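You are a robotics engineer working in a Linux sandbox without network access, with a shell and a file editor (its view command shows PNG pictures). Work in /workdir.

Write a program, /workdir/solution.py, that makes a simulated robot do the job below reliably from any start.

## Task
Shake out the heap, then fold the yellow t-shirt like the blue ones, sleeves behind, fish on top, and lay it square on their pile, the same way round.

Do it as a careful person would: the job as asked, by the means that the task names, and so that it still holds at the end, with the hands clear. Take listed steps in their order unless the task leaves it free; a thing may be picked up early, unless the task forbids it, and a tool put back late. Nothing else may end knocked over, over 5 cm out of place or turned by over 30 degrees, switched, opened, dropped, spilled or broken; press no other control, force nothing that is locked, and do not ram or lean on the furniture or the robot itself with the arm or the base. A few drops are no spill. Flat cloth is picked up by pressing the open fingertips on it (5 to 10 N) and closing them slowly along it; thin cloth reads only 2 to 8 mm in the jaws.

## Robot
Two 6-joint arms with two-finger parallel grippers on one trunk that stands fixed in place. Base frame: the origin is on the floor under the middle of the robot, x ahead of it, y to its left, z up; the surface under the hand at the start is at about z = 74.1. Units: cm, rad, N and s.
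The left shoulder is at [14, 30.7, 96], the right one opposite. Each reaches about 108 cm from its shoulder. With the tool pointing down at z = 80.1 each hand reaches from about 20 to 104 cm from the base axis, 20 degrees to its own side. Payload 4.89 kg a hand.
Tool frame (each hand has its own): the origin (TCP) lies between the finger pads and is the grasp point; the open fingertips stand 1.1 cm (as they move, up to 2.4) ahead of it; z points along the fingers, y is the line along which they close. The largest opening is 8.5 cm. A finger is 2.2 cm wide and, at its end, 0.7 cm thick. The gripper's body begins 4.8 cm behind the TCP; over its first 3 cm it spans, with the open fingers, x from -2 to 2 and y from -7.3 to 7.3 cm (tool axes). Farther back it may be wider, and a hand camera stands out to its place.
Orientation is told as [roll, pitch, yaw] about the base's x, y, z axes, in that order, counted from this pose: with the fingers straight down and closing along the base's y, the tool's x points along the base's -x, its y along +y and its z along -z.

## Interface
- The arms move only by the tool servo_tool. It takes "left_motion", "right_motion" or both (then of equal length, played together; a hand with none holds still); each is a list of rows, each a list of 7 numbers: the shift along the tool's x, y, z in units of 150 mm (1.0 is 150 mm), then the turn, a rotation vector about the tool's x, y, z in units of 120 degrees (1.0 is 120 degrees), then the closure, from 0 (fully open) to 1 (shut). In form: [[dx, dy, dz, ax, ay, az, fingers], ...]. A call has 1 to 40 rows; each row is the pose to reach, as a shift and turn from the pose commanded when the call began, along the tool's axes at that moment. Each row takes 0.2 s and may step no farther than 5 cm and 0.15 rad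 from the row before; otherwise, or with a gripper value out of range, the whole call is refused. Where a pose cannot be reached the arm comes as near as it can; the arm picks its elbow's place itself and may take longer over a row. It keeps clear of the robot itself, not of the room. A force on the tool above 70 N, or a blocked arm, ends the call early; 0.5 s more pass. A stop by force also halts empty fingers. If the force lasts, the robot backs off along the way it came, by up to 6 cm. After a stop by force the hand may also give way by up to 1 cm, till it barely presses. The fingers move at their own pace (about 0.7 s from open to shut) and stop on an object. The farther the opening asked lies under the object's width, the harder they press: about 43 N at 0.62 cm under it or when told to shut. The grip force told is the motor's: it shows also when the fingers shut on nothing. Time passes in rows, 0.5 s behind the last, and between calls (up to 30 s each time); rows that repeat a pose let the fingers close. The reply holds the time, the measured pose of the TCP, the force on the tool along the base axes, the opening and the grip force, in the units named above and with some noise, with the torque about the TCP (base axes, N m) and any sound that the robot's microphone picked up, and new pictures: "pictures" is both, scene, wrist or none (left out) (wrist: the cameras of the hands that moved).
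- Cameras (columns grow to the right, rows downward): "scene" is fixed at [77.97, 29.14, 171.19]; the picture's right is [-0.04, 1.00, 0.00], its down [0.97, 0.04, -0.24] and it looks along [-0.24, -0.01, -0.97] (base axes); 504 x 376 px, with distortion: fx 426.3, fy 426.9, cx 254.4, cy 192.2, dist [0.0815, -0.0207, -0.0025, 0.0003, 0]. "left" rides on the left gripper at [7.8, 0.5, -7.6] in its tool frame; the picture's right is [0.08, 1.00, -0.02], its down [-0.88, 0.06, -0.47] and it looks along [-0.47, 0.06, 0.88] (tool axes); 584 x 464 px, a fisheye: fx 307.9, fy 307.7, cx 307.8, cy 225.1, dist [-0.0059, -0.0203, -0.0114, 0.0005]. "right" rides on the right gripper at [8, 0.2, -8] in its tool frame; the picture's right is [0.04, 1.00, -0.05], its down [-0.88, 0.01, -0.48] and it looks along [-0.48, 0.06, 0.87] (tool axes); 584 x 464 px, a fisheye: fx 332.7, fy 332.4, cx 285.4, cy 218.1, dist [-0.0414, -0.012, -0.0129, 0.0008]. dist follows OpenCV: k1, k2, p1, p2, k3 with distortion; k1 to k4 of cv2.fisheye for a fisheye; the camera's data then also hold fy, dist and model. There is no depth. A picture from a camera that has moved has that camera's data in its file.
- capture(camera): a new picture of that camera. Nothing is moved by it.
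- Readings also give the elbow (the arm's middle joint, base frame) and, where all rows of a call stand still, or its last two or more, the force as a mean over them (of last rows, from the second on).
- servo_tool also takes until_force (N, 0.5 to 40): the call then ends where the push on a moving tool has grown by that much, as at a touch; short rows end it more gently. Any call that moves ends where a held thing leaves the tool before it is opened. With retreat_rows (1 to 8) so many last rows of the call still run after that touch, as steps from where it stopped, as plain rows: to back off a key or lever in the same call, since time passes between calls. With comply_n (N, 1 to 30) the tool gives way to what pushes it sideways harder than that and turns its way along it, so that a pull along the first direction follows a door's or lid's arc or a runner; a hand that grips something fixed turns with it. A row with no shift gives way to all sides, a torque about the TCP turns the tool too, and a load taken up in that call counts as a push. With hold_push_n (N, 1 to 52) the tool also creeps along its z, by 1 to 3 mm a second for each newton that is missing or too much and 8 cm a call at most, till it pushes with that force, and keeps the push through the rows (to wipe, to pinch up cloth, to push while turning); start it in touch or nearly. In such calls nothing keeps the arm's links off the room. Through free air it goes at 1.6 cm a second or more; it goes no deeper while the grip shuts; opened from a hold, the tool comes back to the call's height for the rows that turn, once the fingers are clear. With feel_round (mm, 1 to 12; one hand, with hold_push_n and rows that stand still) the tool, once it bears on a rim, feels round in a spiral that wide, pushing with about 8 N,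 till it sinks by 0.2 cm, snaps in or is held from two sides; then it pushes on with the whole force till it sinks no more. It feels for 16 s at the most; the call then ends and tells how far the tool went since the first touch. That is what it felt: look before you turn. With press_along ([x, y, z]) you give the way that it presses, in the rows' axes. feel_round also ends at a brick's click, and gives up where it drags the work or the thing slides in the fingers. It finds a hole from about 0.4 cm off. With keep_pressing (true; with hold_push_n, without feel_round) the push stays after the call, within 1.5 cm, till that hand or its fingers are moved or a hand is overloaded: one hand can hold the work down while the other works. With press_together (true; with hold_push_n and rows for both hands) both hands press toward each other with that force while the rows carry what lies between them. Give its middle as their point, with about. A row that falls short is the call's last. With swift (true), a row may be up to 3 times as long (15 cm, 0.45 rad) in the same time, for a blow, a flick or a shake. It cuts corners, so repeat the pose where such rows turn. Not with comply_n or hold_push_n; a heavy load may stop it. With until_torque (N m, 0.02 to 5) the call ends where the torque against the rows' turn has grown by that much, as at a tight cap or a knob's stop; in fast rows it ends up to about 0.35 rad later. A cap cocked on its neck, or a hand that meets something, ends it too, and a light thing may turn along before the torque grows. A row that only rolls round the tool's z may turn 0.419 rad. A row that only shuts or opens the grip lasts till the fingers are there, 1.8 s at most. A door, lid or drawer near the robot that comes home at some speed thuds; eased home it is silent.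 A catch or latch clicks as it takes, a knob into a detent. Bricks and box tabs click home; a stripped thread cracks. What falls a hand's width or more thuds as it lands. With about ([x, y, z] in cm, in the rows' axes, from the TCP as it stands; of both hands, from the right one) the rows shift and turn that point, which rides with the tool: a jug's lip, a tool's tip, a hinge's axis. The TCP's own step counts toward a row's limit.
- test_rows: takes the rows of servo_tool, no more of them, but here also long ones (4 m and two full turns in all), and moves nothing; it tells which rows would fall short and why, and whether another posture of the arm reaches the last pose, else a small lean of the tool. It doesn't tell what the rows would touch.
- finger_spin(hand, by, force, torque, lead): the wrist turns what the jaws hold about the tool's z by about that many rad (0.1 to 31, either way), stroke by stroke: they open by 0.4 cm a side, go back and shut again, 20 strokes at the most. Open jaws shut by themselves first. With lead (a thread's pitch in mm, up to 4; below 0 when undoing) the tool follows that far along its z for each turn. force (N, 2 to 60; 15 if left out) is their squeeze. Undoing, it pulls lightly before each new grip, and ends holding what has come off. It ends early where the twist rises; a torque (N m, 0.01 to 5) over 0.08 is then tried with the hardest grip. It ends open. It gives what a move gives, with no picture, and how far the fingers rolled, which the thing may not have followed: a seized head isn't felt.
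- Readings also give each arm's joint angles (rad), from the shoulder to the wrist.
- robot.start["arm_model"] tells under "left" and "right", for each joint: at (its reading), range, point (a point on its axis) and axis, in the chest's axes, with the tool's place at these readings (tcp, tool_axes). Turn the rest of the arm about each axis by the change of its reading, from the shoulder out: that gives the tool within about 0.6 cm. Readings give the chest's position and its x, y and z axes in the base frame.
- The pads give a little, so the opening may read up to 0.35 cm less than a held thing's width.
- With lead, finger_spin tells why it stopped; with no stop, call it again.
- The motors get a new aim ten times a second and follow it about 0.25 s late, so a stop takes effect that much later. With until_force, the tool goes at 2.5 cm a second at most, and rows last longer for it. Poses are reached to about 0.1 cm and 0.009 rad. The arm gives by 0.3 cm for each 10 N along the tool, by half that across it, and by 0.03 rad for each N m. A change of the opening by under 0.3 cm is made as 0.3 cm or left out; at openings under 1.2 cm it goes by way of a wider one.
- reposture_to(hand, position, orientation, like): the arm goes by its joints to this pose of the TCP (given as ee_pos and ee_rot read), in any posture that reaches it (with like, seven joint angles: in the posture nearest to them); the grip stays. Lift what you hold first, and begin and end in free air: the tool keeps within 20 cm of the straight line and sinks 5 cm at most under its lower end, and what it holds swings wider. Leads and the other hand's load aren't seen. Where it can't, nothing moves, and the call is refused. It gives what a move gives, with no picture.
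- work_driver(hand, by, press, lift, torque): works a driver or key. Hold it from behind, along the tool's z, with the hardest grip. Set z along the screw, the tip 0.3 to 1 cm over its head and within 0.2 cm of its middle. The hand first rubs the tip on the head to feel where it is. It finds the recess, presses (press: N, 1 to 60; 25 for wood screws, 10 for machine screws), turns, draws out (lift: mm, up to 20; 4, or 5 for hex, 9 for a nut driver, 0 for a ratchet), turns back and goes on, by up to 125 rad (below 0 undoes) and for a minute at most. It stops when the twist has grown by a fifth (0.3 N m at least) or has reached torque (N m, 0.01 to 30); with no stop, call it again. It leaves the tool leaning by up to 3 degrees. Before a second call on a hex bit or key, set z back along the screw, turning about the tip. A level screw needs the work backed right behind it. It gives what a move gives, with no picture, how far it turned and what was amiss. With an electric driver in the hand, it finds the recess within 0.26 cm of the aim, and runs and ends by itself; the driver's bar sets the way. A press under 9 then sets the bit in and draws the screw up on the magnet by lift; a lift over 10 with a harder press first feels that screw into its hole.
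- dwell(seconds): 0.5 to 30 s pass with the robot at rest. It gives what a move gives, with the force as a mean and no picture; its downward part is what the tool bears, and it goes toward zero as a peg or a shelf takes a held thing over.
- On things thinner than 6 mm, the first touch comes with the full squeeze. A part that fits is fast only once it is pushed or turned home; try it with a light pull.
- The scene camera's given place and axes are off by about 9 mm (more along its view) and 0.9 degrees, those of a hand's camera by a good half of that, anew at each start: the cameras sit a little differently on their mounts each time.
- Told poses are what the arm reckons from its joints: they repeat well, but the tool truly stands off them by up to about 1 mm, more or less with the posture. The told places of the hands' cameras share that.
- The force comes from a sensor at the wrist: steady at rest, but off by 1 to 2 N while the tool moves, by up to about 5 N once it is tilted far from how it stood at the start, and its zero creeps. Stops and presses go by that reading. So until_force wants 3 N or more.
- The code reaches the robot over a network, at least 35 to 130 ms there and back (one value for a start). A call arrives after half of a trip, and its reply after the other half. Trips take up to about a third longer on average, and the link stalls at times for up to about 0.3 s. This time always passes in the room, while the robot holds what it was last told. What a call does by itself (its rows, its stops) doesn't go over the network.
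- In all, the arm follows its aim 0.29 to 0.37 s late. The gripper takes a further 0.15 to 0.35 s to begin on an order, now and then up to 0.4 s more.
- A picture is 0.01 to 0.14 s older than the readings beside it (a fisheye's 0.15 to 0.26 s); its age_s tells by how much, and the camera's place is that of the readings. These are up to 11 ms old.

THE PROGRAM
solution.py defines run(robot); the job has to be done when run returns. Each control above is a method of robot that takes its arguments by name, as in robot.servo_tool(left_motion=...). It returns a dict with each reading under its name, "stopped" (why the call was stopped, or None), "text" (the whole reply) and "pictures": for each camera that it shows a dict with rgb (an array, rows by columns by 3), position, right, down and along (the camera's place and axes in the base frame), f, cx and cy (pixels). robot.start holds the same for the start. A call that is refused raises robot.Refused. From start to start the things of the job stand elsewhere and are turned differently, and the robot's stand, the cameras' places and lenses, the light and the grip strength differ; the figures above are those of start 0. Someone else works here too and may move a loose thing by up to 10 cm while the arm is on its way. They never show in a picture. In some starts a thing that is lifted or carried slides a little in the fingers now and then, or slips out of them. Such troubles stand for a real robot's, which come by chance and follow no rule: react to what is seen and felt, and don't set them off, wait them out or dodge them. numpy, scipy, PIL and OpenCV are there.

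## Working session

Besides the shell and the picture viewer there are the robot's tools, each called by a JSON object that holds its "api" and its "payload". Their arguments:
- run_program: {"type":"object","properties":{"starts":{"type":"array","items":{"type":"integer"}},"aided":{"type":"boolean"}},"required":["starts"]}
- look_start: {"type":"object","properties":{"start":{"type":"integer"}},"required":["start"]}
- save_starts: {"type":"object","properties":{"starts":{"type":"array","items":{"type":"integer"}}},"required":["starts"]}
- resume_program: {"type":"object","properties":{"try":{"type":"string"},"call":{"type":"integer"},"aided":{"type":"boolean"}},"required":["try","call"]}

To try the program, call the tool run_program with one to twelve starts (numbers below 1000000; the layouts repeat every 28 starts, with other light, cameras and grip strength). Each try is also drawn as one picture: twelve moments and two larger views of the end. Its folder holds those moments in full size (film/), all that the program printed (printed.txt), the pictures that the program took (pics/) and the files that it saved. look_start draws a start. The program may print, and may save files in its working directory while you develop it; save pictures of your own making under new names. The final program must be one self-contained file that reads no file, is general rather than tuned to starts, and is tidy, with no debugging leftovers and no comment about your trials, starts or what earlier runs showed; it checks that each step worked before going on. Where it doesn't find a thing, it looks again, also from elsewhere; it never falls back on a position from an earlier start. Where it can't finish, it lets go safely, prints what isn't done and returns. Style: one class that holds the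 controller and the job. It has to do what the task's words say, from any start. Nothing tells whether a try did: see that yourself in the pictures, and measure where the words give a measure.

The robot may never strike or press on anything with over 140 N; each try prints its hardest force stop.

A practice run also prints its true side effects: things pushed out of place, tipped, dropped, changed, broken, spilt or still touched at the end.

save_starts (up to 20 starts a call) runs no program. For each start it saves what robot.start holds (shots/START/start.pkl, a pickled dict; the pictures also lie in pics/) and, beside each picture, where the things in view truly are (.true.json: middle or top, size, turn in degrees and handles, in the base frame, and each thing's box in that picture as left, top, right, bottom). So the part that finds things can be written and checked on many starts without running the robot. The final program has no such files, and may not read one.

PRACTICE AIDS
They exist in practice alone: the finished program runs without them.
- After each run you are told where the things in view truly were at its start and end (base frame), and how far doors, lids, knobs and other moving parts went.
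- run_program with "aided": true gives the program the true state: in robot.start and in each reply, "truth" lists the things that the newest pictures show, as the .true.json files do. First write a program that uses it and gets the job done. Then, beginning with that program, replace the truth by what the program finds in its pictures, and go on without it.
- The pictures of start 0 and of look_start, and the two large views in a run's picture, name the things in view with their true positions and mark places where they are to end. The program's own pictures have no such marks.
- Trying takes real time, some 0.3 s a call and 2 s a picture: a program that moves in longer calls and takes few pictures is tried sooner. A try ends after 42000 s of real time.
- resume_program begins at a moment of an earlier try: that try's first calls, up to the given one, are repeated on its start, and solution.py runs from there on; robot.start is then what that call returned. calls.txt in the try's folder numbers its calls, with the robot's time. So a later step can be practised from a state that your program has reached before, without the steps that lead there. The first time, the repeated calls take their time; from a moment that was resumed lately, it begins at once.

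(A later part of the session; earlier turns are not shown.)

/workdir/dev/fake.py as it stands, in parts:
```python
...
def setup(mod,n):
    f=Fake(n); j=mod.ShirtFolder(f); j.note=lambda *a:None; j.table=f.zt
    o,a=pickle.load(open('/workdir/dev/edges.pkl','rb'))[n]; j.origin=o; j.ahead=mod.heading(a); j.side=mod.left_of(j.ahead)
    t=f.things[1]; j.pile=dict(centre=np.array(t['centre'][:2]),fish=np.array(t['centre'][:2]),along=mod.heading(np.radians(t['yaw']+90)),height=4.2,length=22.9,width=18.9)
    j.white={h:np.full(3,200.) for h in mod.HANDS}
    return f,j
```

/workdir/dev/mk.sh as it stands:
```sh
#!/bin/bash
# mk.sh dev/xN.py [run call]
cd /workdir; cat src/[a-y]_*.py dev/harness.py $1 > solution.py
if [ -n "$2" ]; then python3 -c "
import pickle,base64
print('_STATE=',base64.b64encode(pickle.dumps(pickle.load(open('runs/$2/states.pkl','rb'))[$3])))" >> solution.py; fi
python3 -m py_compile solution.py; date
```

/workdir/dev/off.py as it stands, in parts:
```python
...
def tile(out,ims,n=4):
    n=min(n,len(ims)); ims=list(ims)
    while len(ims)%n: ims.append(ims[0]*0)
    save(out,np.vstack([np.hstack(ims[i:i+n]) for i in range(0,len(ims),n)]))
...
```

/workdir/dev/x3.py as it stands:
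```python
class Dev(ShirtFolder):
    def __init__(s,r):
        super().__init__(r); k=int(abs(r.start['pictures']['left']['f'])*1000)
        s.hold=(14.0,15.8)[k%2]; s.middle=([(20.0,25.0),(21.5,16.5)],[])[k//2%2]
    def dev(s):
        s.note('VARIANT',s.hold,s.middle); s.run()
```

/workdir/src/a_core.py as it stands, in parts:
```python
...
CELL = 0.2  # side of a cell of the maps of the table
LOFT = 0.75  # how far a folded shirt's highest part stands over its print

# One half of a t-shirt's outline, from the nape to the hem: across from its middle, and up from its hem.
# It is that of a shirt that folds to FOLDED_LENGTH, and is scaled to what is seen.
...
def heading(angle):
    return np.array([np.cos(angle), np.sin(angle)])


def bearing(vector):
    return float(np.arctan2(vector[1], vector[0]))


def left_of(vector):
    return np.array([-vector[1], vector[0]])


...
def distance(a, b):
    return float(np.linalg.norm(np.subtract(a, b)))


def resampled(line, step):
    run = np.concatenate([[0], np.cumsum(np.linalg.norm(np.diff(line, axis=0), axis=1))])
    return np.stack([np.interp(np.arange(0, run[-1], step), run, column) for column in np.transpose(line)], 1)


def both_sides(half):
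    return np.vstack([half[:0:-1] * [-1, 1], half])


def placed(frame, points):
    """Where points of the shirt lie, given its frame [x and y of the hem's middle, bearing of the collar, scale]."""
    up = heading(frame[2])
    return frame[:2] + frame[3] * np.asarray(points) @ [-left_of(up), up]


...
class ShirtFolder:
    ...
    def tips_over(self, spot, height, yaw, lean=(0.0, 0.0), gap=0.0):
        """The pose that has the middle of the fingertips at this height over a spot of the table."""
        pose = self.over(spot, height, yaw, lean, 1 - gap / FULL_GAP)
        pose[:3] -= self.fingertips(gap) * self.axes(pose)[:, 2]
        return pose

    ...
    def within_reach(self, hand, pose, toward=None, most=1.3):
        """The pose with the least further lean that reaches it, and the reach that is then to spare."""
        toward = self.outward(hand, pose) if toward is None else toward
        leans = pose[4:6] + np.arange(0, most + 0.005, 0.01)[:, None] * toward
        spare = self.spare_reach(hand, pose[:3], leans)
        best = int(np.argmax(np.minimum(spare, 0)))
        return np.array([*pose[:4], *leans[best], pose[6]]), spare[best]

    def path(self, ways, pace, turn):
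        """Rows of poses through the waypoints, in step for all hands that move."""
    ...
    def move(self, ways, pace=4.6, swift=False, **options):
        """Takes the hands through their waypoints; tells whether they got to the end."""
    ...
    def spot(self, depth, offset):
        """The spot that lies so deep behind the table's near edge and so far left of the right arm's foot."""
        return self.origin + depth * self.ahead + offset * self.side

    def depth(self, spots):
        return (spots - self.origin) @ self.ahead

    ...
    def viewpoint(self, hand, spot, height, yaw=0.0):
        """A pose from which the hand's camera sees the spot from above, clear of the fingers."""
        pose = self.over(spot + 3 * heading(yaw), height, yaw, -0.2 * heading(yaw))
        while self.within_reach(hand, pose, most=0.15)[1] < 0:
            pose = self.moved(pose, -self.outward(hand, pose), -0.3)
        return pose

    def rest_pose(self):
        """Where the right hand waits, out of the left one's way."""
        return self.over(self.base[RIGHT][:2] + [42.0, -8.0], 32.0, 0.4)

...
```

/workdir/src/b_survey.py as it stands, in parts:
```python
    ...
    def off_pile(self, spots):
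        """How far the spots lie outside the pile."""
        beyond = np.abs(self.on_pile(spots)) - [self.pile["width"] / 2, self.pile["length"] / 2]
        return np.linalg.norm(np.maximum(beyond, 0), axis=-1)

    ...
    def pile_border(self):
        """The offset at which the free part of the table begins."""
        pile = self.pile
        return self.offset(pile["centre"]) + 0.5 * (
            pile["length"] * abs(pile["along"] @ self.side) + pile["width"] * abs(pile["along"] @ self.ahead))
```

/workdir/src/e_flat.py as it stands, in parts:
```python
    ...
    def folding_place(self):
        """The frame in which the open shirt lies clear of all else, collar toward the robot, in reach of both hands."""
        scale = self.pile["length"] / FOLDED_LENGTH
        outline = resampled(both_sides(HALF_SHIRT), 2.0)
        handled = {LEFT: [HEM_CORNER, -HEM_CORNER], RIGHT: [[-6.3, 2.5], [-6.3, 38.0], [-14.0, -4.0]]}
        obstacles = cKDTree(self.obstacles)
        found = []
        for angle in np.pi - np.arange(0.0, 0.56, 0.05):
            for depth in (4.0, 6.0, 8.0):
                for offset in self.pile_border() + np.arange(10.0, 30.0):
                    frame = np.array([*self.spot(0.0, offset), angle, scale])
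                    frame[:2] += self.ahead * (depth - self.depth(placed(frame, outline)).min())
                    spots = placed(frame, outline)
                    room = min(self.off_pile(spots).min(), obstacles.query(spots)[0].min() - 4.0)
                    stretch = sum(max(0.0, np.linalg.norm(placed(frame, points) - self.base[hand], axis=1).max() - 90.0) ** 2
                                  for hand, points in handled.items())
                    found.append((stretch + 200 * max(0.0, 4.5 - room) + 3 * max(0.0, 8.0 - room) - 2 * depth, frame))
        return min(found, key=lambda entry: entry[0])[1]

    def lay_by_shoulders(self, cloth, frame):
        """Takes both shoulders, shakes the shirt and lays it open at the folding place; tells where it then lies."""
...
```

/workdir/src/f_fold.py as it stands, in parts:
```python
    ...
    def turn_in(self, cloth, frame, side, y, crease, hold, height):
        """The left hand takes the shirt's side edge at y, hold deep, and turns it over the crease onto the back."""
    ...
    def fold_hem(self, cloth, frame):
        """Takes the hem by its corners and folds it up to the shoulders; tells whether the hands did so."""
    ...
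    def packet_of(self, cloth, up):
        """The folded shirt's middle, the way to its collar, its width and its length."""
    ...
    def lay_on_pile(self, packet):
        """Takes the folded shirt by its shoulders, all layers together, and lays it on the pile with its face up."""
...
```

```bash
cd /workdir && cat dev/fake.py dev/off.py dev/t6.py dev/x2.py dev/fin.py dev/lay.py dev/show.py; ls runs
```

```text
# kinematic stand-in: checks row limits and reach of a program offline
import sys,pickle,json; sys.path.insert(0,'/workdir/dev')
import numpy as np
from base import Arm,Rot,rpy,R0
class Fake:
    class Refused(Exception): pass
    def __init__(s,n,quiet=False):
        s.start=pickle.load(open(f'/workdir/shots/{n}/start.pkl','rb')); s.things=json.load(open(f'/workdir/shots/{n}/pics/000_scene.true.json'))['things']
        s.st=dict(s.start); s.arm={h:Arm(s.start['arm_model'][h],np.array([0,0,96.])) for h in('left','right')}; s.q={h:s.arm[h].at for h in s.arm}
        s.zt=s.things[1]['centre'][2]-3.1; s.n=n; s.warn=[]
    def links(s,h):
        p,R,P,A=s.arm[h].fk(s.q[h]); c=p-24.2*R[:,2]
        seg=[(P[2],P[3],4.5),(P[3],P[4],5),(P[4],c,5),(c,p-9*R[:,2],4.5),(p-9*R[:,2],p,2),(p+R@[9,0,-9],p+R@[9,0,-9.1],3),(p+R@[-9,0,-16],p+R@[-9,0,-16.1],3),(p+R@[0,5,-6],p+R@[0,-5,-6],2)]
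        return np.array([[*(a+f*(b-a)),r] for a,b,r in seg for f in np.linspace(0,1,8)])
    def servo_tool(s,left_motion=None,right_motion=None,swift=False,until_force=None,**k):
        import traceback
        who='<'.join([f.name for f in traceback.extract_stack()[::-1] if f.name not in('servo_tool','call','move','carry','look_from')][:2])
        s.st=dict(s.st,stopped=None,text=''); M={h:m for h,m in(('left',left_motion),('right',right_motion)) if m}
        S={h:(np.array(s.st[h+'_ee_pos']),rpy(*s.st[h+'_ee_rot'])) for h in M}; prev=dict(S); f=3 if swift else 1; W={}
        n=len(next(iter(M.values()))); assert n<=40 and all(len(m)==n for m in M.values())
        for i in range(n):
            for h,m in M.items():
                r=np.array(m[i]); p=S[h][0]+S[h][1]@r[:3]*15; R=S[h][1]@Rot.from_rotvec(r[3:6]*np.radians(120)).as_matrix()
                if np.linalg.norm(p-prev[h][0])>5*f or Rot.from_matrix(prev[h][1].T@R).magnitude()>.15*f or not 0<=r[6]<=1: raise s.Refused(f'{who} {h} row {i}')
                prev[h]=(p,R); q,e=s.arm[h].ik(p,R,s.q[h])
                if e>.3: W[h+' short']=max(W.get(h+' short',0),round(e,1))
                if np.abs(q-s.q[h]).max()>.45*(1.5 if swift else 1): W[h+' jump']=max(W.get(h+' jump',0),round(np.abs(q-s.q[h]).max(),2))
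                if abs(np.sin(q[4]))<.2: W[h+' sing']=round(q[4],2)
                if q[2]>2.7: W[h+' tight']=round(q[2],2)
                s.q[h]=q; s.st[h+'_ee_pos']=list(p); s.st[h+'_ee_rot']=list(Rot.from_matrix(R@R0).as_euler('xyz')); s.st[h+'_finger_gap']=max(.2,8.5*(1-r[6]))
                if until_force and p[2]<s.zt+2.3: s.st['stopped']='touch'; return s.st
            a,b=s.links('left'),s.links('right'); d=(np.linalg.norm(a[:,None,:3]-b[None,:,:3],axis=2)-a[:,None,3]-b[None,:,3]).min()
            if d<2.5: W['near']=min(W.get('near',9),round(d,1))
        s.st['time']=round(s.st['time']+n*.2+.6,1)
        if W: s.warn.append((who,{k:float(v) for k,v in W.items()}))
        return s.st
    def capture(s,camera): return dict(pictures={camera:s.start['pictures'][camera]})
def setup(mod,n):
    f=Fake(n); j=mod.ShirtFolder(f); j.note=lambda *a:None; j.table=f.zt
    o,a=pickle.load(open('/workdir/dev/edges.pkl','rb'))[n]; j.origin=o; j.ahead=mod.heading(a); j.side=mod.left_of(j.ahead)
    t=f.things[1]; j.pile=dict(centre=np.array(t['centre'][:2]),fish=np.array(t['centre'][:2]),along=mod.heading(np.radians(t['yaw']+90)),height=4.2,length=22.9,width=18.9)
    j.white={h:np.full(3,200.) for h in mod.HANDS}
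    return f,j
# offline access to a run's job state and pictures
import sys,glob,pickle,re,json,importlib; sys.path.insert(0,'/workdir/dev'); sys.path.insert(0,'/workdir')
import numpy as np, cv2
from cam import load,save
import solution as S
_c={}
def run(r):
    r=r if r.startswith('runs') else 'runs/'+r
    if r not in _c:
        files=[f for f in sorted(glob.glob(r+'/pics/*.png')) if not f.split('/')[-1].startswith('000')]
        _c[r]=(pickle.load(open(r+'/states.pkl','rb')),files,open(r+'/log.txt').read())
    return _c[r]
def calls(r,pat):
    return [int(a) for a in re.findall(r'\[(\d+)\] pic#\d+ \w+ '+pat,run(r)[2])]
def at(r,n):
    st,files,_=run(r); s=st[n]; j=S.ShirtFolder.__new__(S.ShirtFolder); j.__dict__.update(s); j.reading=s['_reading']; j.note=lambda *a:None
    p=None
    if s['_pic']:
        f=files[len(files)-max(v['_pic'] or 0 for v in st.values())+s['_pic']-1]; p=load(f); h='left' if 'left' in f.split('/')[-1] else 'right'
        p=dict(p,hand=h,tool=j.axes(j.pose(h)),file=f)
    return j,p,s['_truth']
def view(j,p,mid,half,height=.7,N=600):
    st=(np.arange(N)+.5)*2*half/N; X,Y=np.meshgrid(mid[0]+half-st,mid[1]+half-st,indexing='ij')
    c,r,ok=j.project(p,np.dstack([X,Y,np.full_like(X,j.table+height)]))
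    im=cv2.remap(p['rgb'],c.astype('f4'),r.astype('f4'),cv2.INTER_CUBIC); im[~ok]=0
    px=lambda q:np.round(np.stack([(mid[1]+half-np.asarray(q)[...,1]),(mid[0]+half-np.asarray(q)[...,0])],-1)*N/2/half).astype(np.int32)
    return im,px
def tile(out,ims,n=4):
    n=min(n,len(ims)); ims=list(ims)
    while len(ims)%n: ims.append(ims[0]*0)
    save(out,np.vstack([np.hstack(ims[i:i+n]) for i in range(0,len(ims),n)]))
def fixz(j,h=3.45):
    j.mount_error=j.mount_error.copy(); j.mount_error[2]+=j.pile['height']-h; j.pile=dict(j.pile,height=h)
# dry run of a resume script on the kinematic stand-in
from off import *
from fake import Fake
n,r,c=int(sys.argv[1]),sys.argv[2],int(sys.argv[3])
j0,p,t=at(r,c); f=Fake(n); j=S.Dev(f); j.__dict__.update({k:v for k,v in j0.__dict__.items() if k not in('reading',)}); j.note=print
j.picture=lambda h:p
j.dev(); print(f.warn,f.st['time'])
class Dev(ShirtFolder):
    def sweep(s,hand,edge,inward,depth,yaw,lean,floor=0.0,thick=0.3):
        """rows: inner finger stays at depth, outer sweeps in"""
        gap=depth+1.2; tilt=np.linalg.norm(lean); scoop=thick/gap*0.7; L=np.array(lean)+scoop*inward
        h=floor+0.05+1.1*np.sin(tilt)
        P=lambda g,up=0,rub=0: s.tips_over(edge+(depth-g/2)*inward+rub*left_of(inward),h+scoop*(g/2+.7)+up,yaw,L,g)
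        return [P(gap,13),P(gap,8)],[P(gap,3),P(gap,.8),P(gap)]+[P(gap*k,0,.06*(-1)**i) for i,k in enumerate((.8,.6,.4,.2,0,0,0))]+[P(0,.15),P(0,1.5)]
    def reachlean(s,hand,spot,yaw,least=0):
        t=heading(yaw)*np.sign(heading(yaw)@s.outward(hand,spot)) if not least else heading(yaw)
        for k in np.arange(least,.75,.05):
            if s.within_reach(hand,s.tips_over(spot,.3,yaw,k*t),most=0)[1]>.5: return k*t
        s.note('no reach',hand,spot); return least*t
    def side_fold(s,edge,inward,d,depth,end):
        yaw=wrapped(bearing(inward)-np.pi/2,np.pi); lean=s.reachlean(LEFT,edge,yaw)
        a,b=s.sweep(LEFT,edge,inward,depth,yaw,lean)
        s.move({LEFT:a,RIGHT:[s.eye]*2}); s.move({LEFT:b}); s.picture(RIGHT); s.picture(LEFT)
        line=edge+d*inward; r=d-depth; way=[]
        for th in (.6,1.2,1.8,2.4,2.8):
            way.append(s.tips_over(line-inward*r*np.cos(th),max(end,.85*r*np.sin(th)+.5),yaw,lean-inward*.55*th/2.8))
        s.move({LEFT:way}); s.picture(RIGHT)
        tip=line-inward*r*np.cos(2.8); L=lean-inward*.55
        s.move({LEFT:[s.tips_over(tip+k*inward,end+u,yaw,L,2.5) for k,u in((0,.5),(.1,.7),(.2,.9),(.4,1.0),(1.5,1.8),(3,4),(4,10))]}); s.picture(RIGHT)
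    def edge(s,c,f,side,y0,y1):
        q=unplaced(f,c['outline']); k=(q[:,1]>y0)&(q[:,1]<y1)&(q[:,0]*side>0); return np.median(q[k,0])
    def report(s,c,f):
        q=unplaced(f,c['outline']); s.note('EDGES',[[round(float(s.edge(c,f,side,y-1,y+1)),1) for y in range(2,40,5)] for side in(-1,1)],q[:,1].min().round(1),q[:,1].max().round(1))
    def dev(s):
        s.mount_error[2]+=s.pile['height']-3.45; s.pile['height']=3.45
        c=s.find_cloth(np.array([66.,31.])); f,m=s.find_body(c); s.note('frame',f,m); up=heading(f[2]); X=-left_of(up)
        s.eye=s.over([47,2],15,.75,1.15*heading(.75))
        for side in(-1,1):
            for y,depth,end in((29,2.5,2.0),(3.5,2.0,1.5)):
                x=s.edge(c,f,side,y-1,y+1); s.note('fold',side,y,x)
                full=15.7 if y<20 else abs(x)
                if abs(x)>13.5: s.side_fold(placed(f,[x,y]),-side*X,abs(x)-8.8,depth,end)
                c=s.find_cloth(placed(f,[0,21])); s.report(c,f)
        # cross fold
        q=unplaced(f,c['outline']); A={};B={};C={};D={}
        for h,side in((LEFT,1),(RIGHT,-1)):
            x=s.edge(c,f,side,2,5)-2.6*side; y=np.median(q[(abs(q[:,0]-x)<1)&(q[:,1]<10),1]); e=placed(f,[x,y]); yaw=bearing(-side*X)
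            lean=s.reachlean(h,e,yaw,.35); A[h],B[h]=s.sweep(h,e,up,2.8,yaw,lean,thick=.5); l2=.35*heading(yaw)
            C[h]=[s.tips_over(placed(f,[x+(6.6*side-x)*k,yy]),z,yaw,lean+(l2-lean)*k-up*.5*k) for yy,z,k in((7,7,.2),(14,12,.4),(22,12,.6),(30,8,.8),(36.2,3,1))]
            D[h]=[s.tips_over(placed(f,[6.6*side,36.2+k]),3+u,yaw,l2-up*.5,2.5) for k,u in((0,.5),(.1,.7),(.2,.9),(.4,1.0),(1.5,1.6),(3.5,3),(5,10))]
        s.move({RIGHT:s.moved(A[RIGHT][0],rise=10),LEFT:s.moved(A[LEFT][0],10*X,10)})
        if not s.move(A): return
        s.move(B); s.picture(LEFT); s.move(C); s.picture(LEFT); s.move(D)
        c=s.find_cloth(placed(f,[0,30]),1.5); s.report(c,f)
        s.move({RIGHT:s.eye}); s.picture(RIGHT)
        # transfer
        q=unplaced(f,c['outline']); P=s.pile; al=P['along']; far=P['centre']+al*P['length']/2; E={}; top=P['height']
        for h,side in((LEFT,1),(RIGHT,-1)):
            x=s.edge(c,f,side,33,37)-2.6*side; y=np.median(q[(abs(q[:,0]-x)<1)&(q[:,1]>30),1]); e=placed(f,[x,y]); yaw=bearing(-side*X); s.note('grip',x,y)
            lean=s.reachlean(h,e,yaw,.35); A[h],B[h]=s.sweep(h,e,-up,4.2,yaw,lean,thick=.9); l2=.35*heading(yaw)
            C[h]=[s.tips_over(placed(f,[x,yy]),z,yaw,l2) for yy,z in((35,8),(30,16),(25,23))]
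            y2=bearing(-side*left_of(al)); l3=.35*heading(y2); g=far-al*(42.3-y+4.2)+left_of(al)*x
            D[h]=[s.tips_over(g-al*k,top+z,y2,l3) for k,z in((20,23),(19,17),(13,14),(6,8.5),(0,2.5))]
            E[h]=[s.tips_over(g+al*k,top+2.5+u,y2,l3,3.5) for k,u in((.5,0),(1,0),(1.5,0),(2,0),(3.5,.2),(5.5,1),(6,4),(5,12))]
        s.move({RIGHT:s.moved(A[RIGHT][0],rise=10),LEFT:s.moved(A[LEFT][0],10*X,10)})
        if not s.move(A): return
        s.move(B); s.picture(LEFT); s.move(C); s.picture(LEFT); s.picture(RIGHT); s.move(D); s.picture(LEFT); s.move(E)
        c=s.find_cloth(P['centre'],5); s.look_from(LEFT,s.viewpoint(LEFT,P['centre'],26,0))
from off import *
def pileview(r,c,h=5.0,k=12,half=17):
    j,p,t=at(r,c); b=j._blue; o=np.array(b['centre'][:2]); e=S.heading(np.radians(b['yaw']+90)); a=-S.left_of(e)
    X,Y=np.meshgrid(np.arange(-half,half,1/k),np.arange(half,-half,-1/k)); P=o+X[...,None]*a+Y[...,None]*e
    cc,rr,ok=j.project(p,np.dstack([P,np.full_like(X,j.table+h)])); im=cv2.remap(p['rgb'],cc.astype('f4'),rr.astype('f4'),cv2.INTER_CUBIC)
    px=lambda x,y:(int((x+half)*k),int((half-y)*k)); w,l=b['size'][0]/2,b['size'][1]/2
    cv2.rectangle(im,px(-w,l),px(w,-l),(255,0,0)); cv2.rectangle(im,px(-w-2.5,l+2.5),px(w+2.5,-l-2.5),(120,120,120))
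    if t:
        for q,n in zip(t['own_corners']+[t['neck']],'hHSsN'): d=np.array(q[:2])-o; x,y=px(d@a,d@e); cv2.putText(im,n,(x-4,y+4),0,.45,(0,0,0))
    cv2.putText(im,f'{r} c{c} h{h}',(4,im.shape[0]-6),0,.5,(0,0,255)); return im
if __name__=='__main__':
    tile('v/a.png',[pileview(sys.argv[1],int(c),h) for c in sys.argv[2:] for h in(3.0,4.5,6)],3)
# usage: lay.py out half which runs...   : ortho views of the find_cloth pictures (which: index list like -2,-1)
import sys,glob,pickle,re; sys.path.insert(0,'dev')
from cam import *
out=sys.argv[1]; h=float(sys.argv[2]); which=[int(i) for i in sys.argv[3].split(',')]; ims=[]; N=400
for r in sys.argv[4:]:
    log=open(r+'/log.txt').read(); S=pickle.load(open(r+'/states.pkl','rb'))
    calls=[(int(a),int(b)) for a,b in re.findall(r'\[(\d+)\] pic#(\d+) left find_cloth',log)]
    files=sorted(glob.glob(r+'/pics/*.png')); files=[f for f in files if not f.split('/')[-1].startswith('000')]
    for w in which:
        try: n,k=calls[w]
        except IndexError: ims.append(np.zeros((N,N,3),'u1')); continue
        st=S[n]; p=load(files[k-1]); t=st['_truth']; x,y=np.array(p['position'][:2])+[3,0]
        kw=dict(x0=x-h,x1=x+h,y0=y-h,y1=y+h,res=2*h/N); im=grid(ortho(p,st['table']+.7,**kw)[0],**kw)[:N,:N].copy()
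        if t:
            for q,l in zip(t['own_corners']+[t['neck']],'hHSsN'):
                cv2.putText(im,l,(int((kw['y1']-q[1])/kw['res'])-4,int((kw['x1']-q[0])/kw['res'])+4),0,.45,(0,0,0),1)
        cv2.putText(im,r.split('/')[-1]+f' c{n} '+files[k-1].split('/')[-1][:3],(25,N-8),0,.5,(0,0,255),1); ims.append(im)
n=min(4,len(ims))
while len(ims)%n: ims.append(ims[0]*0)
save(out,np.vstack([np.hstack(ims[i:i+n]) for i in range(0,len(ims),n)]))
# usage: show.py out x y half z files...   (ortho views, 3 a row; prefix r: for the raw picture)
import sys,glob; sys.path.insert(0,'dev')
from cam import *
out=sys.argv[1]; x,y,h,z=map(float,sys.argv[2:6]); ims=[]; N=450
for f in sys.argv[6:]:
    if f.startswith('r:'):
        a=load(f[2:])['rgb']; H,W=a.shape[:2]; im=cv2.resize(a[:,(W-H)//2:(W+H)//2],(N,N))
    else:
        kw=dict(x0=x-h,x1=x+h,y0=y-h,y1=y+h,res=2*h/N); im=grid(ortho(load(f),z,**kw)[0],**kw)[:N,:N].copy()
    cv2.putText(im,f.split('/')[-3][4:]+' '+f.split('/')[-1][:5],(25,N-8),0,.5,(0,0,255),1); ims.append(im)
n=min(4,len(ims))
while len(ims)%n: ims.append(ims[0]*0)
save(out,np.vstack([np.hstack(ims[i:i+n]) for i in range(0,len(ims),n)]))
003_start0
004_start0
005_start0
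005_start2
005_start3
005_start4
006_start0
006_start1
006_start10
006_start11
006_start2
006_start3
006_start4
006_start5
006_start6
006_start7
006_start8
006_start9
007_start9
008_start0
008_start10
008_start12
008_start15
008_start18
008_start2
008_start21
008_start27
008_start3
008_start4
008_start6
008_start8
009_start8
```

```bash
cd /workdir && python3 - <<'E'
import re
p='src/a_core.py'; s=open(p).read()
s=s.replace("LOFT = 0.75  # how far a folded shirt's highest part stands over its print\n","LOFT = 0.75  # how far a folded shirt's highest part stands over its print\nSPLAY = 0.35  # how far two hands that work side by side lean away from each other\n")
open(p,'w').write(s)
p='src/e_flat.py'; s=open(p).read()
s=s.replace("placed(frame, points) - self.base[hand], axis=1)","placed(frame, points) - self.base[hand][:2], axis=1)")
s=s.replace("obstacles = cKDTree(self.obstacles)","obstacles = cKDTree(self.obstacles)")
open(p,'w').write(s)
E
python3 -c "
from scipy.spatial import cKDTree; import numpy as np
print(cKDTree(np.zeros((0,2))).query(np.ones((3,2))))"
dev/mk.sh dev/x3.py
cat > dev/t10.py <<'E'
from off import *
from fake import setup
import time
np.set_printoptions(precision=2,suppress=True)
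def cloth(frame,poly):
    from scipy import ndimage
    o=S.resampled(S.placed(frame,np.vstack([poly,poly[:1]])),.4)
    if cv2.contourArea(o.astype('f4'),True)>0:o=o[::-1]
    g=np.stack(np.meshgrid(np.arange(0,130,.5),np.arange(-60,110,.5),indexing='ij'),-1); m=np.zeros(g.shape[:2],'u1')
    cv2.fillPoly(m,[np.round((o[:,::-1]-[-60,0])/.5).astype('i4')],1); sp=g[m>0]
    return dict(outline=o,spots=sp,centre=sp.mean(0),area=len(sp)/4,fish=np.zeros((0,2)))
for n in map(int,sys.argv[1:]) if sys.argv[1:] else range(28):
    f,j=setup(S,n); j.hold=15.8; j.middle=[(20.,25.),(21.5,16.5)]; notes=[]; j.note=lambda *a:notes.append(a)
    b=[t for t in f.things if 'basket' in t['name']]
    if b:
        b=b[0]; e=S.heading(np.radians(b['yaw'])); j.obstacles=np.array([np.array(b['centre'][:2])+u*b['size'][0]/2*e+v*b['size'][1]/2*S.left_of(e) for u in(-1,0,1) for v in(-1,0,1)])
    t=time.time(); g=j.folding_place(); dt=time.time()-t
    c=cloth(g,S.both_sides(S.HALF_SHIRT))
    print(n,'vm %.0f'%j.pile_border(),'ahead %.2f'%S.bearing(j.ahead),'along %.2f'%S.bearing(j.pile['along']),'goal',g,'off %.1f'%j.off_pile(c['outline']).min(),'depth %.0f..%.0f'%(j.depth(c['outline']).min(),j.depth(c['outline']).max()),'%.1fs'%dt)
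    j.move({'right':j.rest_pose(),'left':j.viewpoint('left',c['centre'],44,0)})
    r=[]
    j.lay_by_shoulders(c,g); r.append([a[1] for a in notes if a[0]=='first'])
    j.move({'right':j.rest_pose(),'left':j.viewpoint('left',c['centre'],44,0)})
    for side in(-1,1):
        for y,cr,h,d in((3,8.2,2,1.2),(29,8.6,2.8,1.5)): r.append(j.turn_in(c,g,side,y,cr,h,d)); j.move({'left':j.viewpoint('left',c['centre'],44,0)})
    c2=cloth(g,np.array([[-9,0],[-9,41],[9,41],[9,0.]]))
    r.append(j.fold_hem(c2,g)); j.move({'right':j.rest_pose(),'left':j.viewpoint('left',c['centre'],44,0)})
    c3=cloth(g,np.array([[-9,19.5],[-9,41],[9,41],[9,19.5]]))
    pk=j.packet_of(c3,S.heading(g[2])); r.append(j.lay_on_pile(pk)); j.move({'right':j.rest_pose(),'left':j.viewpoint('left',j.pile['centre'],44,0)})
    r.append(j.lay_on_pile(dict(j.pile))); j.move({'right':j.rest_pose(),'left':j.viewpoint('left',j.pile['centre'],44,0)})
    print('    ',r,f.warn)
E
cd /workdir && python3 dev/t10.py
```

```text
(array([inf, inf, inf]), array([0, 0, 0]))
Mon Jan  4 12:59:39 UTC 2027
0 vm 56 ahead 0.01 along 0.00 goal [88.56 33.1   2.59  1.03] off 4.6 depth 4..54 0.1s
     [[-8.0], True, True, True, True, True, True, True] []
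1 vm 56 ahead -0.04 along -0.19 goal [87.51 22.68  2.59  1.03] off 4.9 depth 4..54 0.1s
     [[-8.0], True, True, True, True, True, True, True] []
2 vm 44 ahead -0.20 along -0.42 goal [92.28  5.85  2.64  1.03] off 7.5 depth 4..52 0.1s
     [[-8.0], True, True, True, True, False, True, True] []
3 vm 61 ahead 0.08 along -0.31 goal [85.33 35.54  2.59  1.03] off 5.5 depth 4..55 0.1s
     [[-8.0], True, True, True, True, True, True, True] [('let_go<fold_hem', {'left short': 2.5})]
4 vm 47 ahead 0.05 along 0.03 goal [87.92 26.99  2.59  1.03] off 5.1 depth 4..54 0.1s
     [[-8.0], True, True, True, True, True, True, True] [('lay_on_pile<<module>', {'near': 1.7})]
5 vm 58 ahead 0.13 along 0.26 goal [82.25 41.51  2.64  1.03] off 4.7 depth 4..55 0.1s
     [[-8.0], True, True, True, True, False, True, True] [('pinch<lay_on_pile', {'left short': 1.2})]
6 vm 61 ahead -0.06 along -0.26 goal [90.97 25.53  2.59  1.03] off 4.4 depth 4..54 0.1s
     [[-8.0], True, True, True, True, False, True, True] []
7 vm 52 ahead -0.17 along -0.33 goal [93.2  12.51  2.59  1.03] off 4.5 depth 4..53 0.1s
     [[-8.0], True, True, True, True, False, True, True] []
8 vm 55 ahead -0.05 along 0.24 goal [90.89 24.77  2.59  1.03] off 4.7 depth 4..54 0.1s
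     [[-8.0], True, True, True, True, False, True, True] [('lay_on_pile<<module>', {'near': 1.6})]
9 vm 48 ahead -0.10 along 0.35 goal [89.9  16.04  2.64  1.03] off 5.1 depth 4..53 0.1s
     [[-8.0], True, True, True, True, True, True, True] [('lay_on_pile<<module>', {'near': 0.3})]
10 vm 67 ahead -0.26 along -0.65 goal [95.12 19.35  2.59  1.03] off 4.5 depth 4..52 0.1s
     [[-8.0], True, True, True, True, False, True, True] []
11 vm 53 ahead 0.14 along -0.37 goal [83.92 32.14  2.59  1.03] off 5.1 depth 4..55 0.1s
     [[-8.0], True, True, True, True, True, True, True] [('let_go<fold_hem', {'left short': 1.9})]
12 vm 63 ahead 0.02 along -0.38 goal [86.72 32.35  2.59  1.03] off 7.0 depth 4..54 0.1s
     [[-8.0], True, True, True, True, True, True, True] [('let_go<fold_hem', {'left short': 0.6})]
13 vm 59 ahead -0.15 along -0.54 goal [97.26 17.65  2.59  1.03] off 4.5 depth 4..53 0.1s
     [[-8.0], True, True, True, True, False, True, True] []
14 vm 54 ahead 0.11 along -0.03 goal [82.75 33.38  2.59  1.03] off 4.4 depth 4..55 0.1s
     [[-8.0], True, True, True, True, True, True, True] [('let_go<fold_hem', {'left short': 3.0})]
15 vm 41 ahead 0.18 along -0.07 goal [81.36 24.76  2.59  1.03] off 4.9 depth 4..56 0.1s
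     [[-8.0], True, True, True, True, True, True, True] []
16 vm 55 ahead -0.17 along -0.38 goal [91.28 16.01  2.59  1.03] off 5.0 depth 4..53 0.1s
     [[-8.0], True, True, True, True, False, True, True] []
17 vm 45 ahead 0.14 along -0.33 goal [84.45 26.6   2.59  1.03] off 5.2 depth 4..55 0.1s
     [[-8.0], True, True, True, True, True, True, True] []
18 vm 61 ahead -0.09 along 0.49 goal [94.92 29.3   2.64  1.03] off 5.1 depth 4..53 0.1s
     [[-8.0], True, True, True, True, False, True, True] [('lay_on_pile<<module>', {'near': 0.6})]
19 vm 68 ahead -0.15 along -0.14 goal [91.97 29.08  2.59  1.03] off 4.6 depth 4..53 0.1s
     [[-8.0], True, True, True, True, False, True, True] []
20 vm 65 ahead 0.04 along -0.33 goal [82.98 37.8   2.59  1.03] off 5.0 depth 4..54 0.1s
     [[-8.0], True, True, True, True, False, True, True] []
21 vm 70 ahead -0.06 along -0.45 goal [91.22 33.67  2.59  1.03] off 5.3 depth 4..54 0.1s
     [[-8.0], True, True, True, True, False, True, True] []
22 vm 54 ahead -0.25 along -0.31 goal [92.78  9.65  2.59  1.03] off 5.0 depth 4..52 0.1s
     [[-8.0], True, True, True, True, False, True, True] []
23 vm 46 ahead 0.02 along 0.05 goal [90.13 23.11  2.59  1.03] off 4.6 depth 4..54 0.1s
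     [[-8.0], True, True, True, True, True, True, True] [('lay_on_pile<<module>', {'near': 2.4})]
24 vm 55 ahead 0.08 along -0.10 goal [83.87 31.88  2.59  1.03] off 4.9 depth 4..55 0.1s
     [[-8.0], True, True, True, True, True, True, True] [('let_go<fold_hem', {'left short': 1.9})]
25 vm 43 ahead 0.19 along -0.37 goal [82.52 26.92  2.59  1.03] off 6.4 depth 4..56 0.1s
     [[-8.0], True, True, True, True, True, True, True] [('let_go<fold_hem', {'left short': 0.5})]
26 vm 60 ahead 0.06 along 0.19 goal [86.01 40.36  2.64  1.03] off 4.6 depth 4..54 0.1s
     [[-8.0], True, True, True, True, False, True, True] []
27 vm 58 ahead 0.19 along -0.37 goal [77.62 41.57  2.64  1.03] off 7.5 depth 4..55 0.1s
     [[-8.0], True, True, True, True, True, True, True] [('fold_hem<<module>', {'left short': 4.5}), ('let_go<fold_hem', {'left short': 7.3}), ('<module>', {'left short': 3.5}), ('pinch<lay_on_pile', {'left short': 3.4}), ('pinch<lay_on_pile', {'left short': 1.2})]
```

```bash
cd /workdir && cut -c1-260 runs/009_start8/log.txt | sed -n 1,200p | grep -v "pic#" | tail -40; python3 - <<'E'
import sys; sys.path.insert(0,'dev')
from off import *
from fake import setup
np.set_printoptions(precision=1,suppress=True)
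f,j=setup(S,0)
for lean in np.arange(0,1.31,.1):
    out=[]
    for off in(0,.3,.6):
        d=S.heading(.7); t=S.heading(.7+off)
        r=80
        while j.within_reach('right',j.tips_over(j.base['right'][:2]+r*d,1.1*np.sin(lean)+.2,.7+off,lean*t),most=0)[1]>0: r+=.2
        out.append(r)
    print(round(lean,1),np.array(out))
for n in range(28):
    f,j=setup(S,n); b=[t for t in f.things if 'basket' in t['name']]
    print(n,'edge x at y=40: %.1f'%(j.origin+j.side*(40-j.origin[1])/j.side[1])[0],'pile',j.pile['centre'],'depth %.0f'%j.depth(j.pile['centre']),'R dist %.0f'%S.distance(j.pile['centre'],j.base['right'][:2]),b and (np.array(b[0]['centre'][:2]),b[0]['size']), 'table %.1f'%j.table)
E
```

```text
[9] side_fold<dev rows=8 t=137.7 real=57 | l [60.0, 40.9, 87.6] Fz -0.9 gap 2.48 
[11] find_cloth<dev rows=14 t=141.3 real=60 | l [69.2, 32.3, 117.6] Fz -1.0 gap 8.52 | r [48.0, -50.0, 105.6] Fz -1.1 gap 8.52 
EDGES [[-12.3, -11.5, -11.2, -10.3, -10.1, -9.7, -9.4, -9.2], [15.9, 15.7, 15.7, 15.6, 15.3, 17.5, 15.9, 14.5]] -0.4 42.6
fold -1 3.5 -12.096839110062406
[13] find_cloth<dev rows=3 t=142.7 real=62 | l [69.2, 32.3, 117.7] Fz -0.9 gap 8.52 | r [48.0, -50.0, 105.7] Fz -1.4 gap 8.52 
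EDGES [[-12.2, -11.5, -11.1, -10.3, -10.1, -9.8, -9.4, -9.2], [15.9, 15.7, 15.7, 15.6, 15.3, 17.5, 15.9, 14.5]] -0.4 42.7
fold 1 29 17.0899799706787
[15] side_fold<dev rows=14 t=146.4 real=64 | l [62.1, 50.3, 84.0] Fz 0.0 gap 3.67 | r [47.1, 2.0, 88.5] Fz 0.7 gap 8.52 
[16] side_fold<dev rows=13 t=149.7 real=94 | l [61.7, 48.4, 77.6] Fz -0.4 gap 0.41 
[19] side_fold<dev rows=6 t=151.8 real=118 | l [58.9, 36.2, 77.9] Fz 1.2 gap 0.36 
[21] side_fold<dev rows=8 t=154.2 real=131 | l [58.0, 32.2, 87.6] Fz 0.2 gap 2.48 
[23] find_cloth<dev rows=14 t=157.8 real=134 | l [69.0, 32.2, 117.6] Fz -1.2 gap 8.52 | r [48.0, -50.0, 105.7] Fz -1.1 gap 8.52 
EDGES [[-12.3, -11.5, -11.2, -10.3, -10.1, -9.8, -9.5, -9.2], [13.4, 12.4, 9.5, 8.7, 8.5, 8.4, 8.7, 9.1]] -0.4 42.6
fold 1 3.5 14.639334194780831
[25] side_fold<dev rows=14 t=161.4 real=137 | l [86.4, 42.4, 84.1] Fz -0.1 gap 3.2 | r [46.8, 1.9, 88.4] Fz 0.7 gap 8.52 
[26] side_fold<dev rows=13 t=164.7 real=152 | l [86.0, 40.9, 77.5] Fz 0.0 gap 0.27 
[29] side_fold<dev rows=6 t=166.8 real=166 | l [84.1, 32.3, 77.3] Fz 0.9 gap 0.27 
[31] side_fold<dev rows=8 t=169.2 real=178 | l [83.0, 28.3, 87.1] Fz 0.7 gap 2.48 
[33] find_cloth<dev rows=14 t=172.8 real=181 | l [69.1, 32.2, 117.6] Fz -1.3 gap 8.52 | r [47.9, -50.0, 105.6] Fz -1.1 gap 8.52 
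EDGES [[-12.3, -11.5, -11.1, -10.3, -10.1, -9.7, -9.4, -9.2], [9.9, 10.0, 9.7, 9.0, 8.7, 8.4, 8.8, 9.2]] -0.4 42.7
[35] dev<run rows=17 t=177.1 real=185 | l [89.6, 45.7, 99.2] Fz -1.4 gap 4.05 | r [83.2, 17.9, 99.1] Fz -0.8 gap 4.05 
[36] dev<run rows=6 t=179.3 real=187 | l [87.4, 35.8, 84.4] Fz -0.3 gap 4.05 | r [83.5, 17.8, 84.3] Fz -0.7 gap 4.05 
[37] dev<run rows=13 t=182.7 real=211 | l [85.5, 36.4, 77.8] Fz -1.0 gap 0.56 | r [81.5, 18.3, 77.8] Fz -1.4 gap 0.44 
[39] dev<run rows=10 t=185.5 real=252 | l [52.0, 43.0, 78.6] Fz 1.9 gap 0.56 | r [48.7, 28.9, 78.6] Fz 0.8 gap 0.41 
[41] dev<run rows=8 t=188.0 real=275 | l [47.2, 44.3, 88.5] Fz 1.7 gap 2.45 | r [43.9, 30.0, 88.6] Fz 0.0 gap 2.52 
[42] find_cloth<dev rows=20 t=192.7 real=278 | l [60.5, 34.4, 117.7] Fz -0.4 gap 8.52 | r [47.9, -49.9, 105.6] Fz -0.1 gap 8.48 
EDGES [[nan, nan, nan, nan, -10.5, -10.1, -9.8, -9.4], [nan, nan, nan, nan, 9.5, 9.9, 9.7, 9.1]] 19.6 42.7
[44] dev<run rows=12 t=195.9 real=281 | r [46.6, 2.0, 88.8] Fz 2.0 gap 8.48 
grip 6.879090806277313 39.4081412037781
grip -6.838292742908262 41.82071919290117
[46] dev<run rows=14 t=199.5 real=284 | l [53.5, 53.3, 99.3] Fz -0.1 gap 5.44 | r [45.5, 29.5, 99.3] Fz -0.4 gap 5.59 
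[47] dev<run rows=6 t=201.4 real=286 | l [51.4, 43.6, 84.3] Fz 0.3 gap 5.44 | r [45.6, 29.5, 84.4] Fz -0.5 gap 5.59 
[48] dev<run rows=13 t=205.5 real=333 | l [54.0, 43.1, 77.8] Fz 0.0 gap 0.77 | r [48.1, 28.8, 77.8] Fz -0.4 gap 0.71 
[50] dev<run rows=7 t=207.7 real=361 | l [64.1, 40.7, 98.8] Fz -0.7 gap 0.71 | r [60.6, 25.9, 98.9] Fz -1.1 gap 0.71 
[53] dev<run rows=18 t=212.1 real=421 | l [68.8, 5.8, 81.9] Fz 2.4 gap 0.77 | r [74.8, -8.4, 81.8] Fz 1.0 gap 0.77 
[55] dev<run rows=9 t=214.7 real=459 | l [73.6, 7.0, 93.7] Fz -0.2 gap 3.55 | r [79.6, -7.3, 93.7] Fz -1.7 gap 3.52 
[56] find_cloth<dev rows=14 t=218.3 real=469 | l [69.0, -2.1, 117.3] Fz -0.7 gap 8.48 | r [48.0, -49.9, 105.7] Fz -1.2 gap 8.48 
[58] find_cloth<dev rows=8 t=220.7 real=471 | l [55.8, -23.0, 111.1] Fz -0.6 gap 8.48 | r [48.0, -50.0, 105.6] Fz -0.7 gap 8.48 
[60] find_cloth<dev rows=5 t=222.5 real=473 | l [48.5, -29.9, 109.4] Fz -0.8 gap 8.48 | r [48.0, -49.9, 105.6] Fz -0.7 gap 8.48 
[62] dev<run rows=10 t=225.4 real=475 | l [69.9, -2.6, 99.5] Fz -0.7 gap 8.48 
0.0 [91.8 91.8 91.8]
0.1 [94.4 94.2 94. ]
0.2 [97.  96.8 96. ]
0.3 [99.2 99.  98. ]
0.4 [101.4 101.   99.8]
0.5 [103.4 103.  101.4]
0.6 [105.  104.6 103. ]
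0.7 [106.4 105.8 104. ]
0.8 [107.4 106.8 105. ]
0.9 [108.  107.6 105.4]
1.0 [108.4 107.8 105.6]
1.1 [108.2 107.6 105.2]
1.2 [107.8 107.  104.2]
1.3 [107.  105.8 102.8]
0 edge x at y=40: 42.9 pile [71.6  5.4] depth 28 R dist 81 [] table 74.1
1 edge x at y=40: 42.2 pile [58.2  0.9] depth 18 R dist 68 [] table 73.1
2 edge x at y=40: 50.8 pile [ 62.3 -20.4] depth 23 R dist 60 [] table 74.0
3 edge x at y=40: 39.7 pile [63.  10.6] depth 21 R dist 78 [] table 73.2
4 edge x at y=40: 42.0 pile [70.6 -1.6] depth 26 R dist 76 [] table 74.6
5 edge x at y=40: 36.9 pile [60.8 12.6] depth 20 R dist 77 [] table 73.8
6 edge x at y=40: 45.6 pile [63.9  3.6] depth 20 R dist 74 [] table 74.8
7 edge x at y=40: 50.4 pile [ 71.8 -11.5] depth 30 R dist 73 [] table 74.3
8 edge x at y=40: 45.5 pile [67.  -2.4] depth 24 R dist 73 [] table 73.6
9 edge x at y=40: 45.6 pile [ 68.5 -13.4] depth 28 R dist 69 [] table 75.0
10 edge x at y=40: 51.4 pile [68.3 -2.5] depth 27 R dist 74 [] table 73.1
11 edge x at y=40: 37.3 pile [67.6  5.8] depth 25 R dist 78 [] table 74.2
12 edge x at y=40: 41.1 pile [59.4  8.7] depth 18 R dist 74 [] table 73.8
13 edge x at y=40: 53.5 pile [67.5 -4.3] depth 20 R dist 72 [] table 73.5
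14 edge x at y=40: 36.6 pile [59.1  7.5] depth 19 R dist 73 [] table 74.9
15 edge x at y=40: 32.9 pile [60.6 -2.5] depth 19 R dist 67 [] table 73.5
16 edge x at y=40: 47.9 pile [71.7 -8.8] depth 32 R dist 74 [] table 74.8
17 edge x at y=40: 37.1 pile [71.4 -1.1] depth 28 R dist 77 [] table 75.0
18 edge x at y=40: 49.1 pile [75.7 -1.3] depth 30 R dist 81 [] table 73.9
19 edge x at y=40: 46.5 pile [59.6  9.1] depth 18 R dist 74 [] table 74.2
20 edge x at y=40: 37.6 pile [62.6 12.9] depth 24 R dist 79 [] table 74.1
21 edge x at y=40: 45.4 pile [62.  11.3] depth 18 R dist 77 [] table 73.1
22 edge x at y=40: 51.6 pile [ 65.3 -12.3] depth 26 R dist 66 [] table 75.0
23 edge x at y=40: 44.3 pile [69.5 -5.1] depth 24 R dist 73 [] table 74.7
24 edge x at y=40: 38.0 pile [60.7  5.6] depth 20 R dist 73 [] table 74.2
25 edge x at y=40: 34.3 pile [66.1 -0.8] depth 23 R dist 73 [] table 74.9
26 edge x at y=40: 40.4 pile [65.6 11.2] depth 23 R dist 80 [] table 74.7
27 edge x at y=40: 32.1 pile [58.9 13.4] depth 21 R dist 77 [] table 74.7
```

```bash
cd /workdir && python3 - <<'E'
import sys; sys.path.insert(0,'dev')
from off import *
from fake import setup
np.set_printoptions(precision=1,suppress=True)
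f,j=setup(S,0); print([t['name'] for t in f.things])
ims=[]
for n in range(28):
    f,j=setup(S,n); g=j.folding_place(); B=j.base['right'][:2]
    d=np.linalg.norm(S.placed(g,[[-6.4,2.8],[-6.6,36],[-15.8,36]])-B,axis=1)
    print(n,d,round(g[2],2))
    im=np.full((300,300,3),255,'u1'); px=lambda q:np.round(np.stack([(85-np.asarray(q)[...,1]),(135-np.asarray(q)[...,0])],-1)*2.5).astype(np.int32)
    cv2.polylines(im,[px(S.placed(g,S.both_sides(S.HALF_SHIRT)))],1,(200,150,0))
    P=j.pile; cv2.polylines(im,[px(P['centre']+np.array([[1,1],[1,-1],[-1,-1],[-1,1]])/2@[18.9*S.left_of(P['along']),22.9*P['along']])],1,(0,0,255))
    cv2.polylines(im,[px([j.spot(0,0),j.spot(0,140)])],0,(0,0,0))
    for r in(100,105): cv2.circle(im,tuple(px(B).tolist()),int(r*2.5),(255,0,0))
    cv2.putText(im,str(n),(5,20),0,.6,(0,0,0)); ims.append(im)
tile('v/a.png',ims,7)
E
```

```text
['yellow t-shirt', 'folded blue t-shirt', 'folded blue t-shirt']
0 [104.5 100.6  91.1] 2.59
1 [96.9 90.9 81.5] 2.59
2 [91.6 78.1 68.9] 2.64
3 [103.8 101.3  91.8] 2.59
4 [99.9 94.9 85.4] 2.59
5 [106.  103.6  94.1] 2.64
6 [101.3  95.2  85.7] 2.59
7 [95.6 85.7 76.3] 2.59
8 [100.8  94.5  85. ] 2.59
9 [94.8 84.8 75.4] 2.64
10 [101.   92.3  82.9] 2.59
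11 [100.4  97.6  88.1] 2.59
12 [102.6  99.   89.6] 2.59
13 [101.8  92.2  82.8] 2.59
14 [100.5  98.2  88.8] 2.59
15 [93.5 89.8 80.4] 2.59
16 [95.9 87.4 77.9] 2.59
17 [97.1 92.9 83.4] 2.59
18 [106.8  98.6  89.2] 2.64
19 [104.4  98.7  89.2] 2.59
20 [103.8 102.3  92.9] 2.59
21 [106.8 102.3  92.9] 2.59
22 [93.8 83.1 73.7] 2.59
23 [99.2 92.7 83.2] 2.59
24 [100.2  97.3  87.9] 2.59
25 [95.8 92.3 82.8] 2.59
26 [107.7 104.   94.6] 2.64
27 [103.  101.9  92.5] 2.64
```

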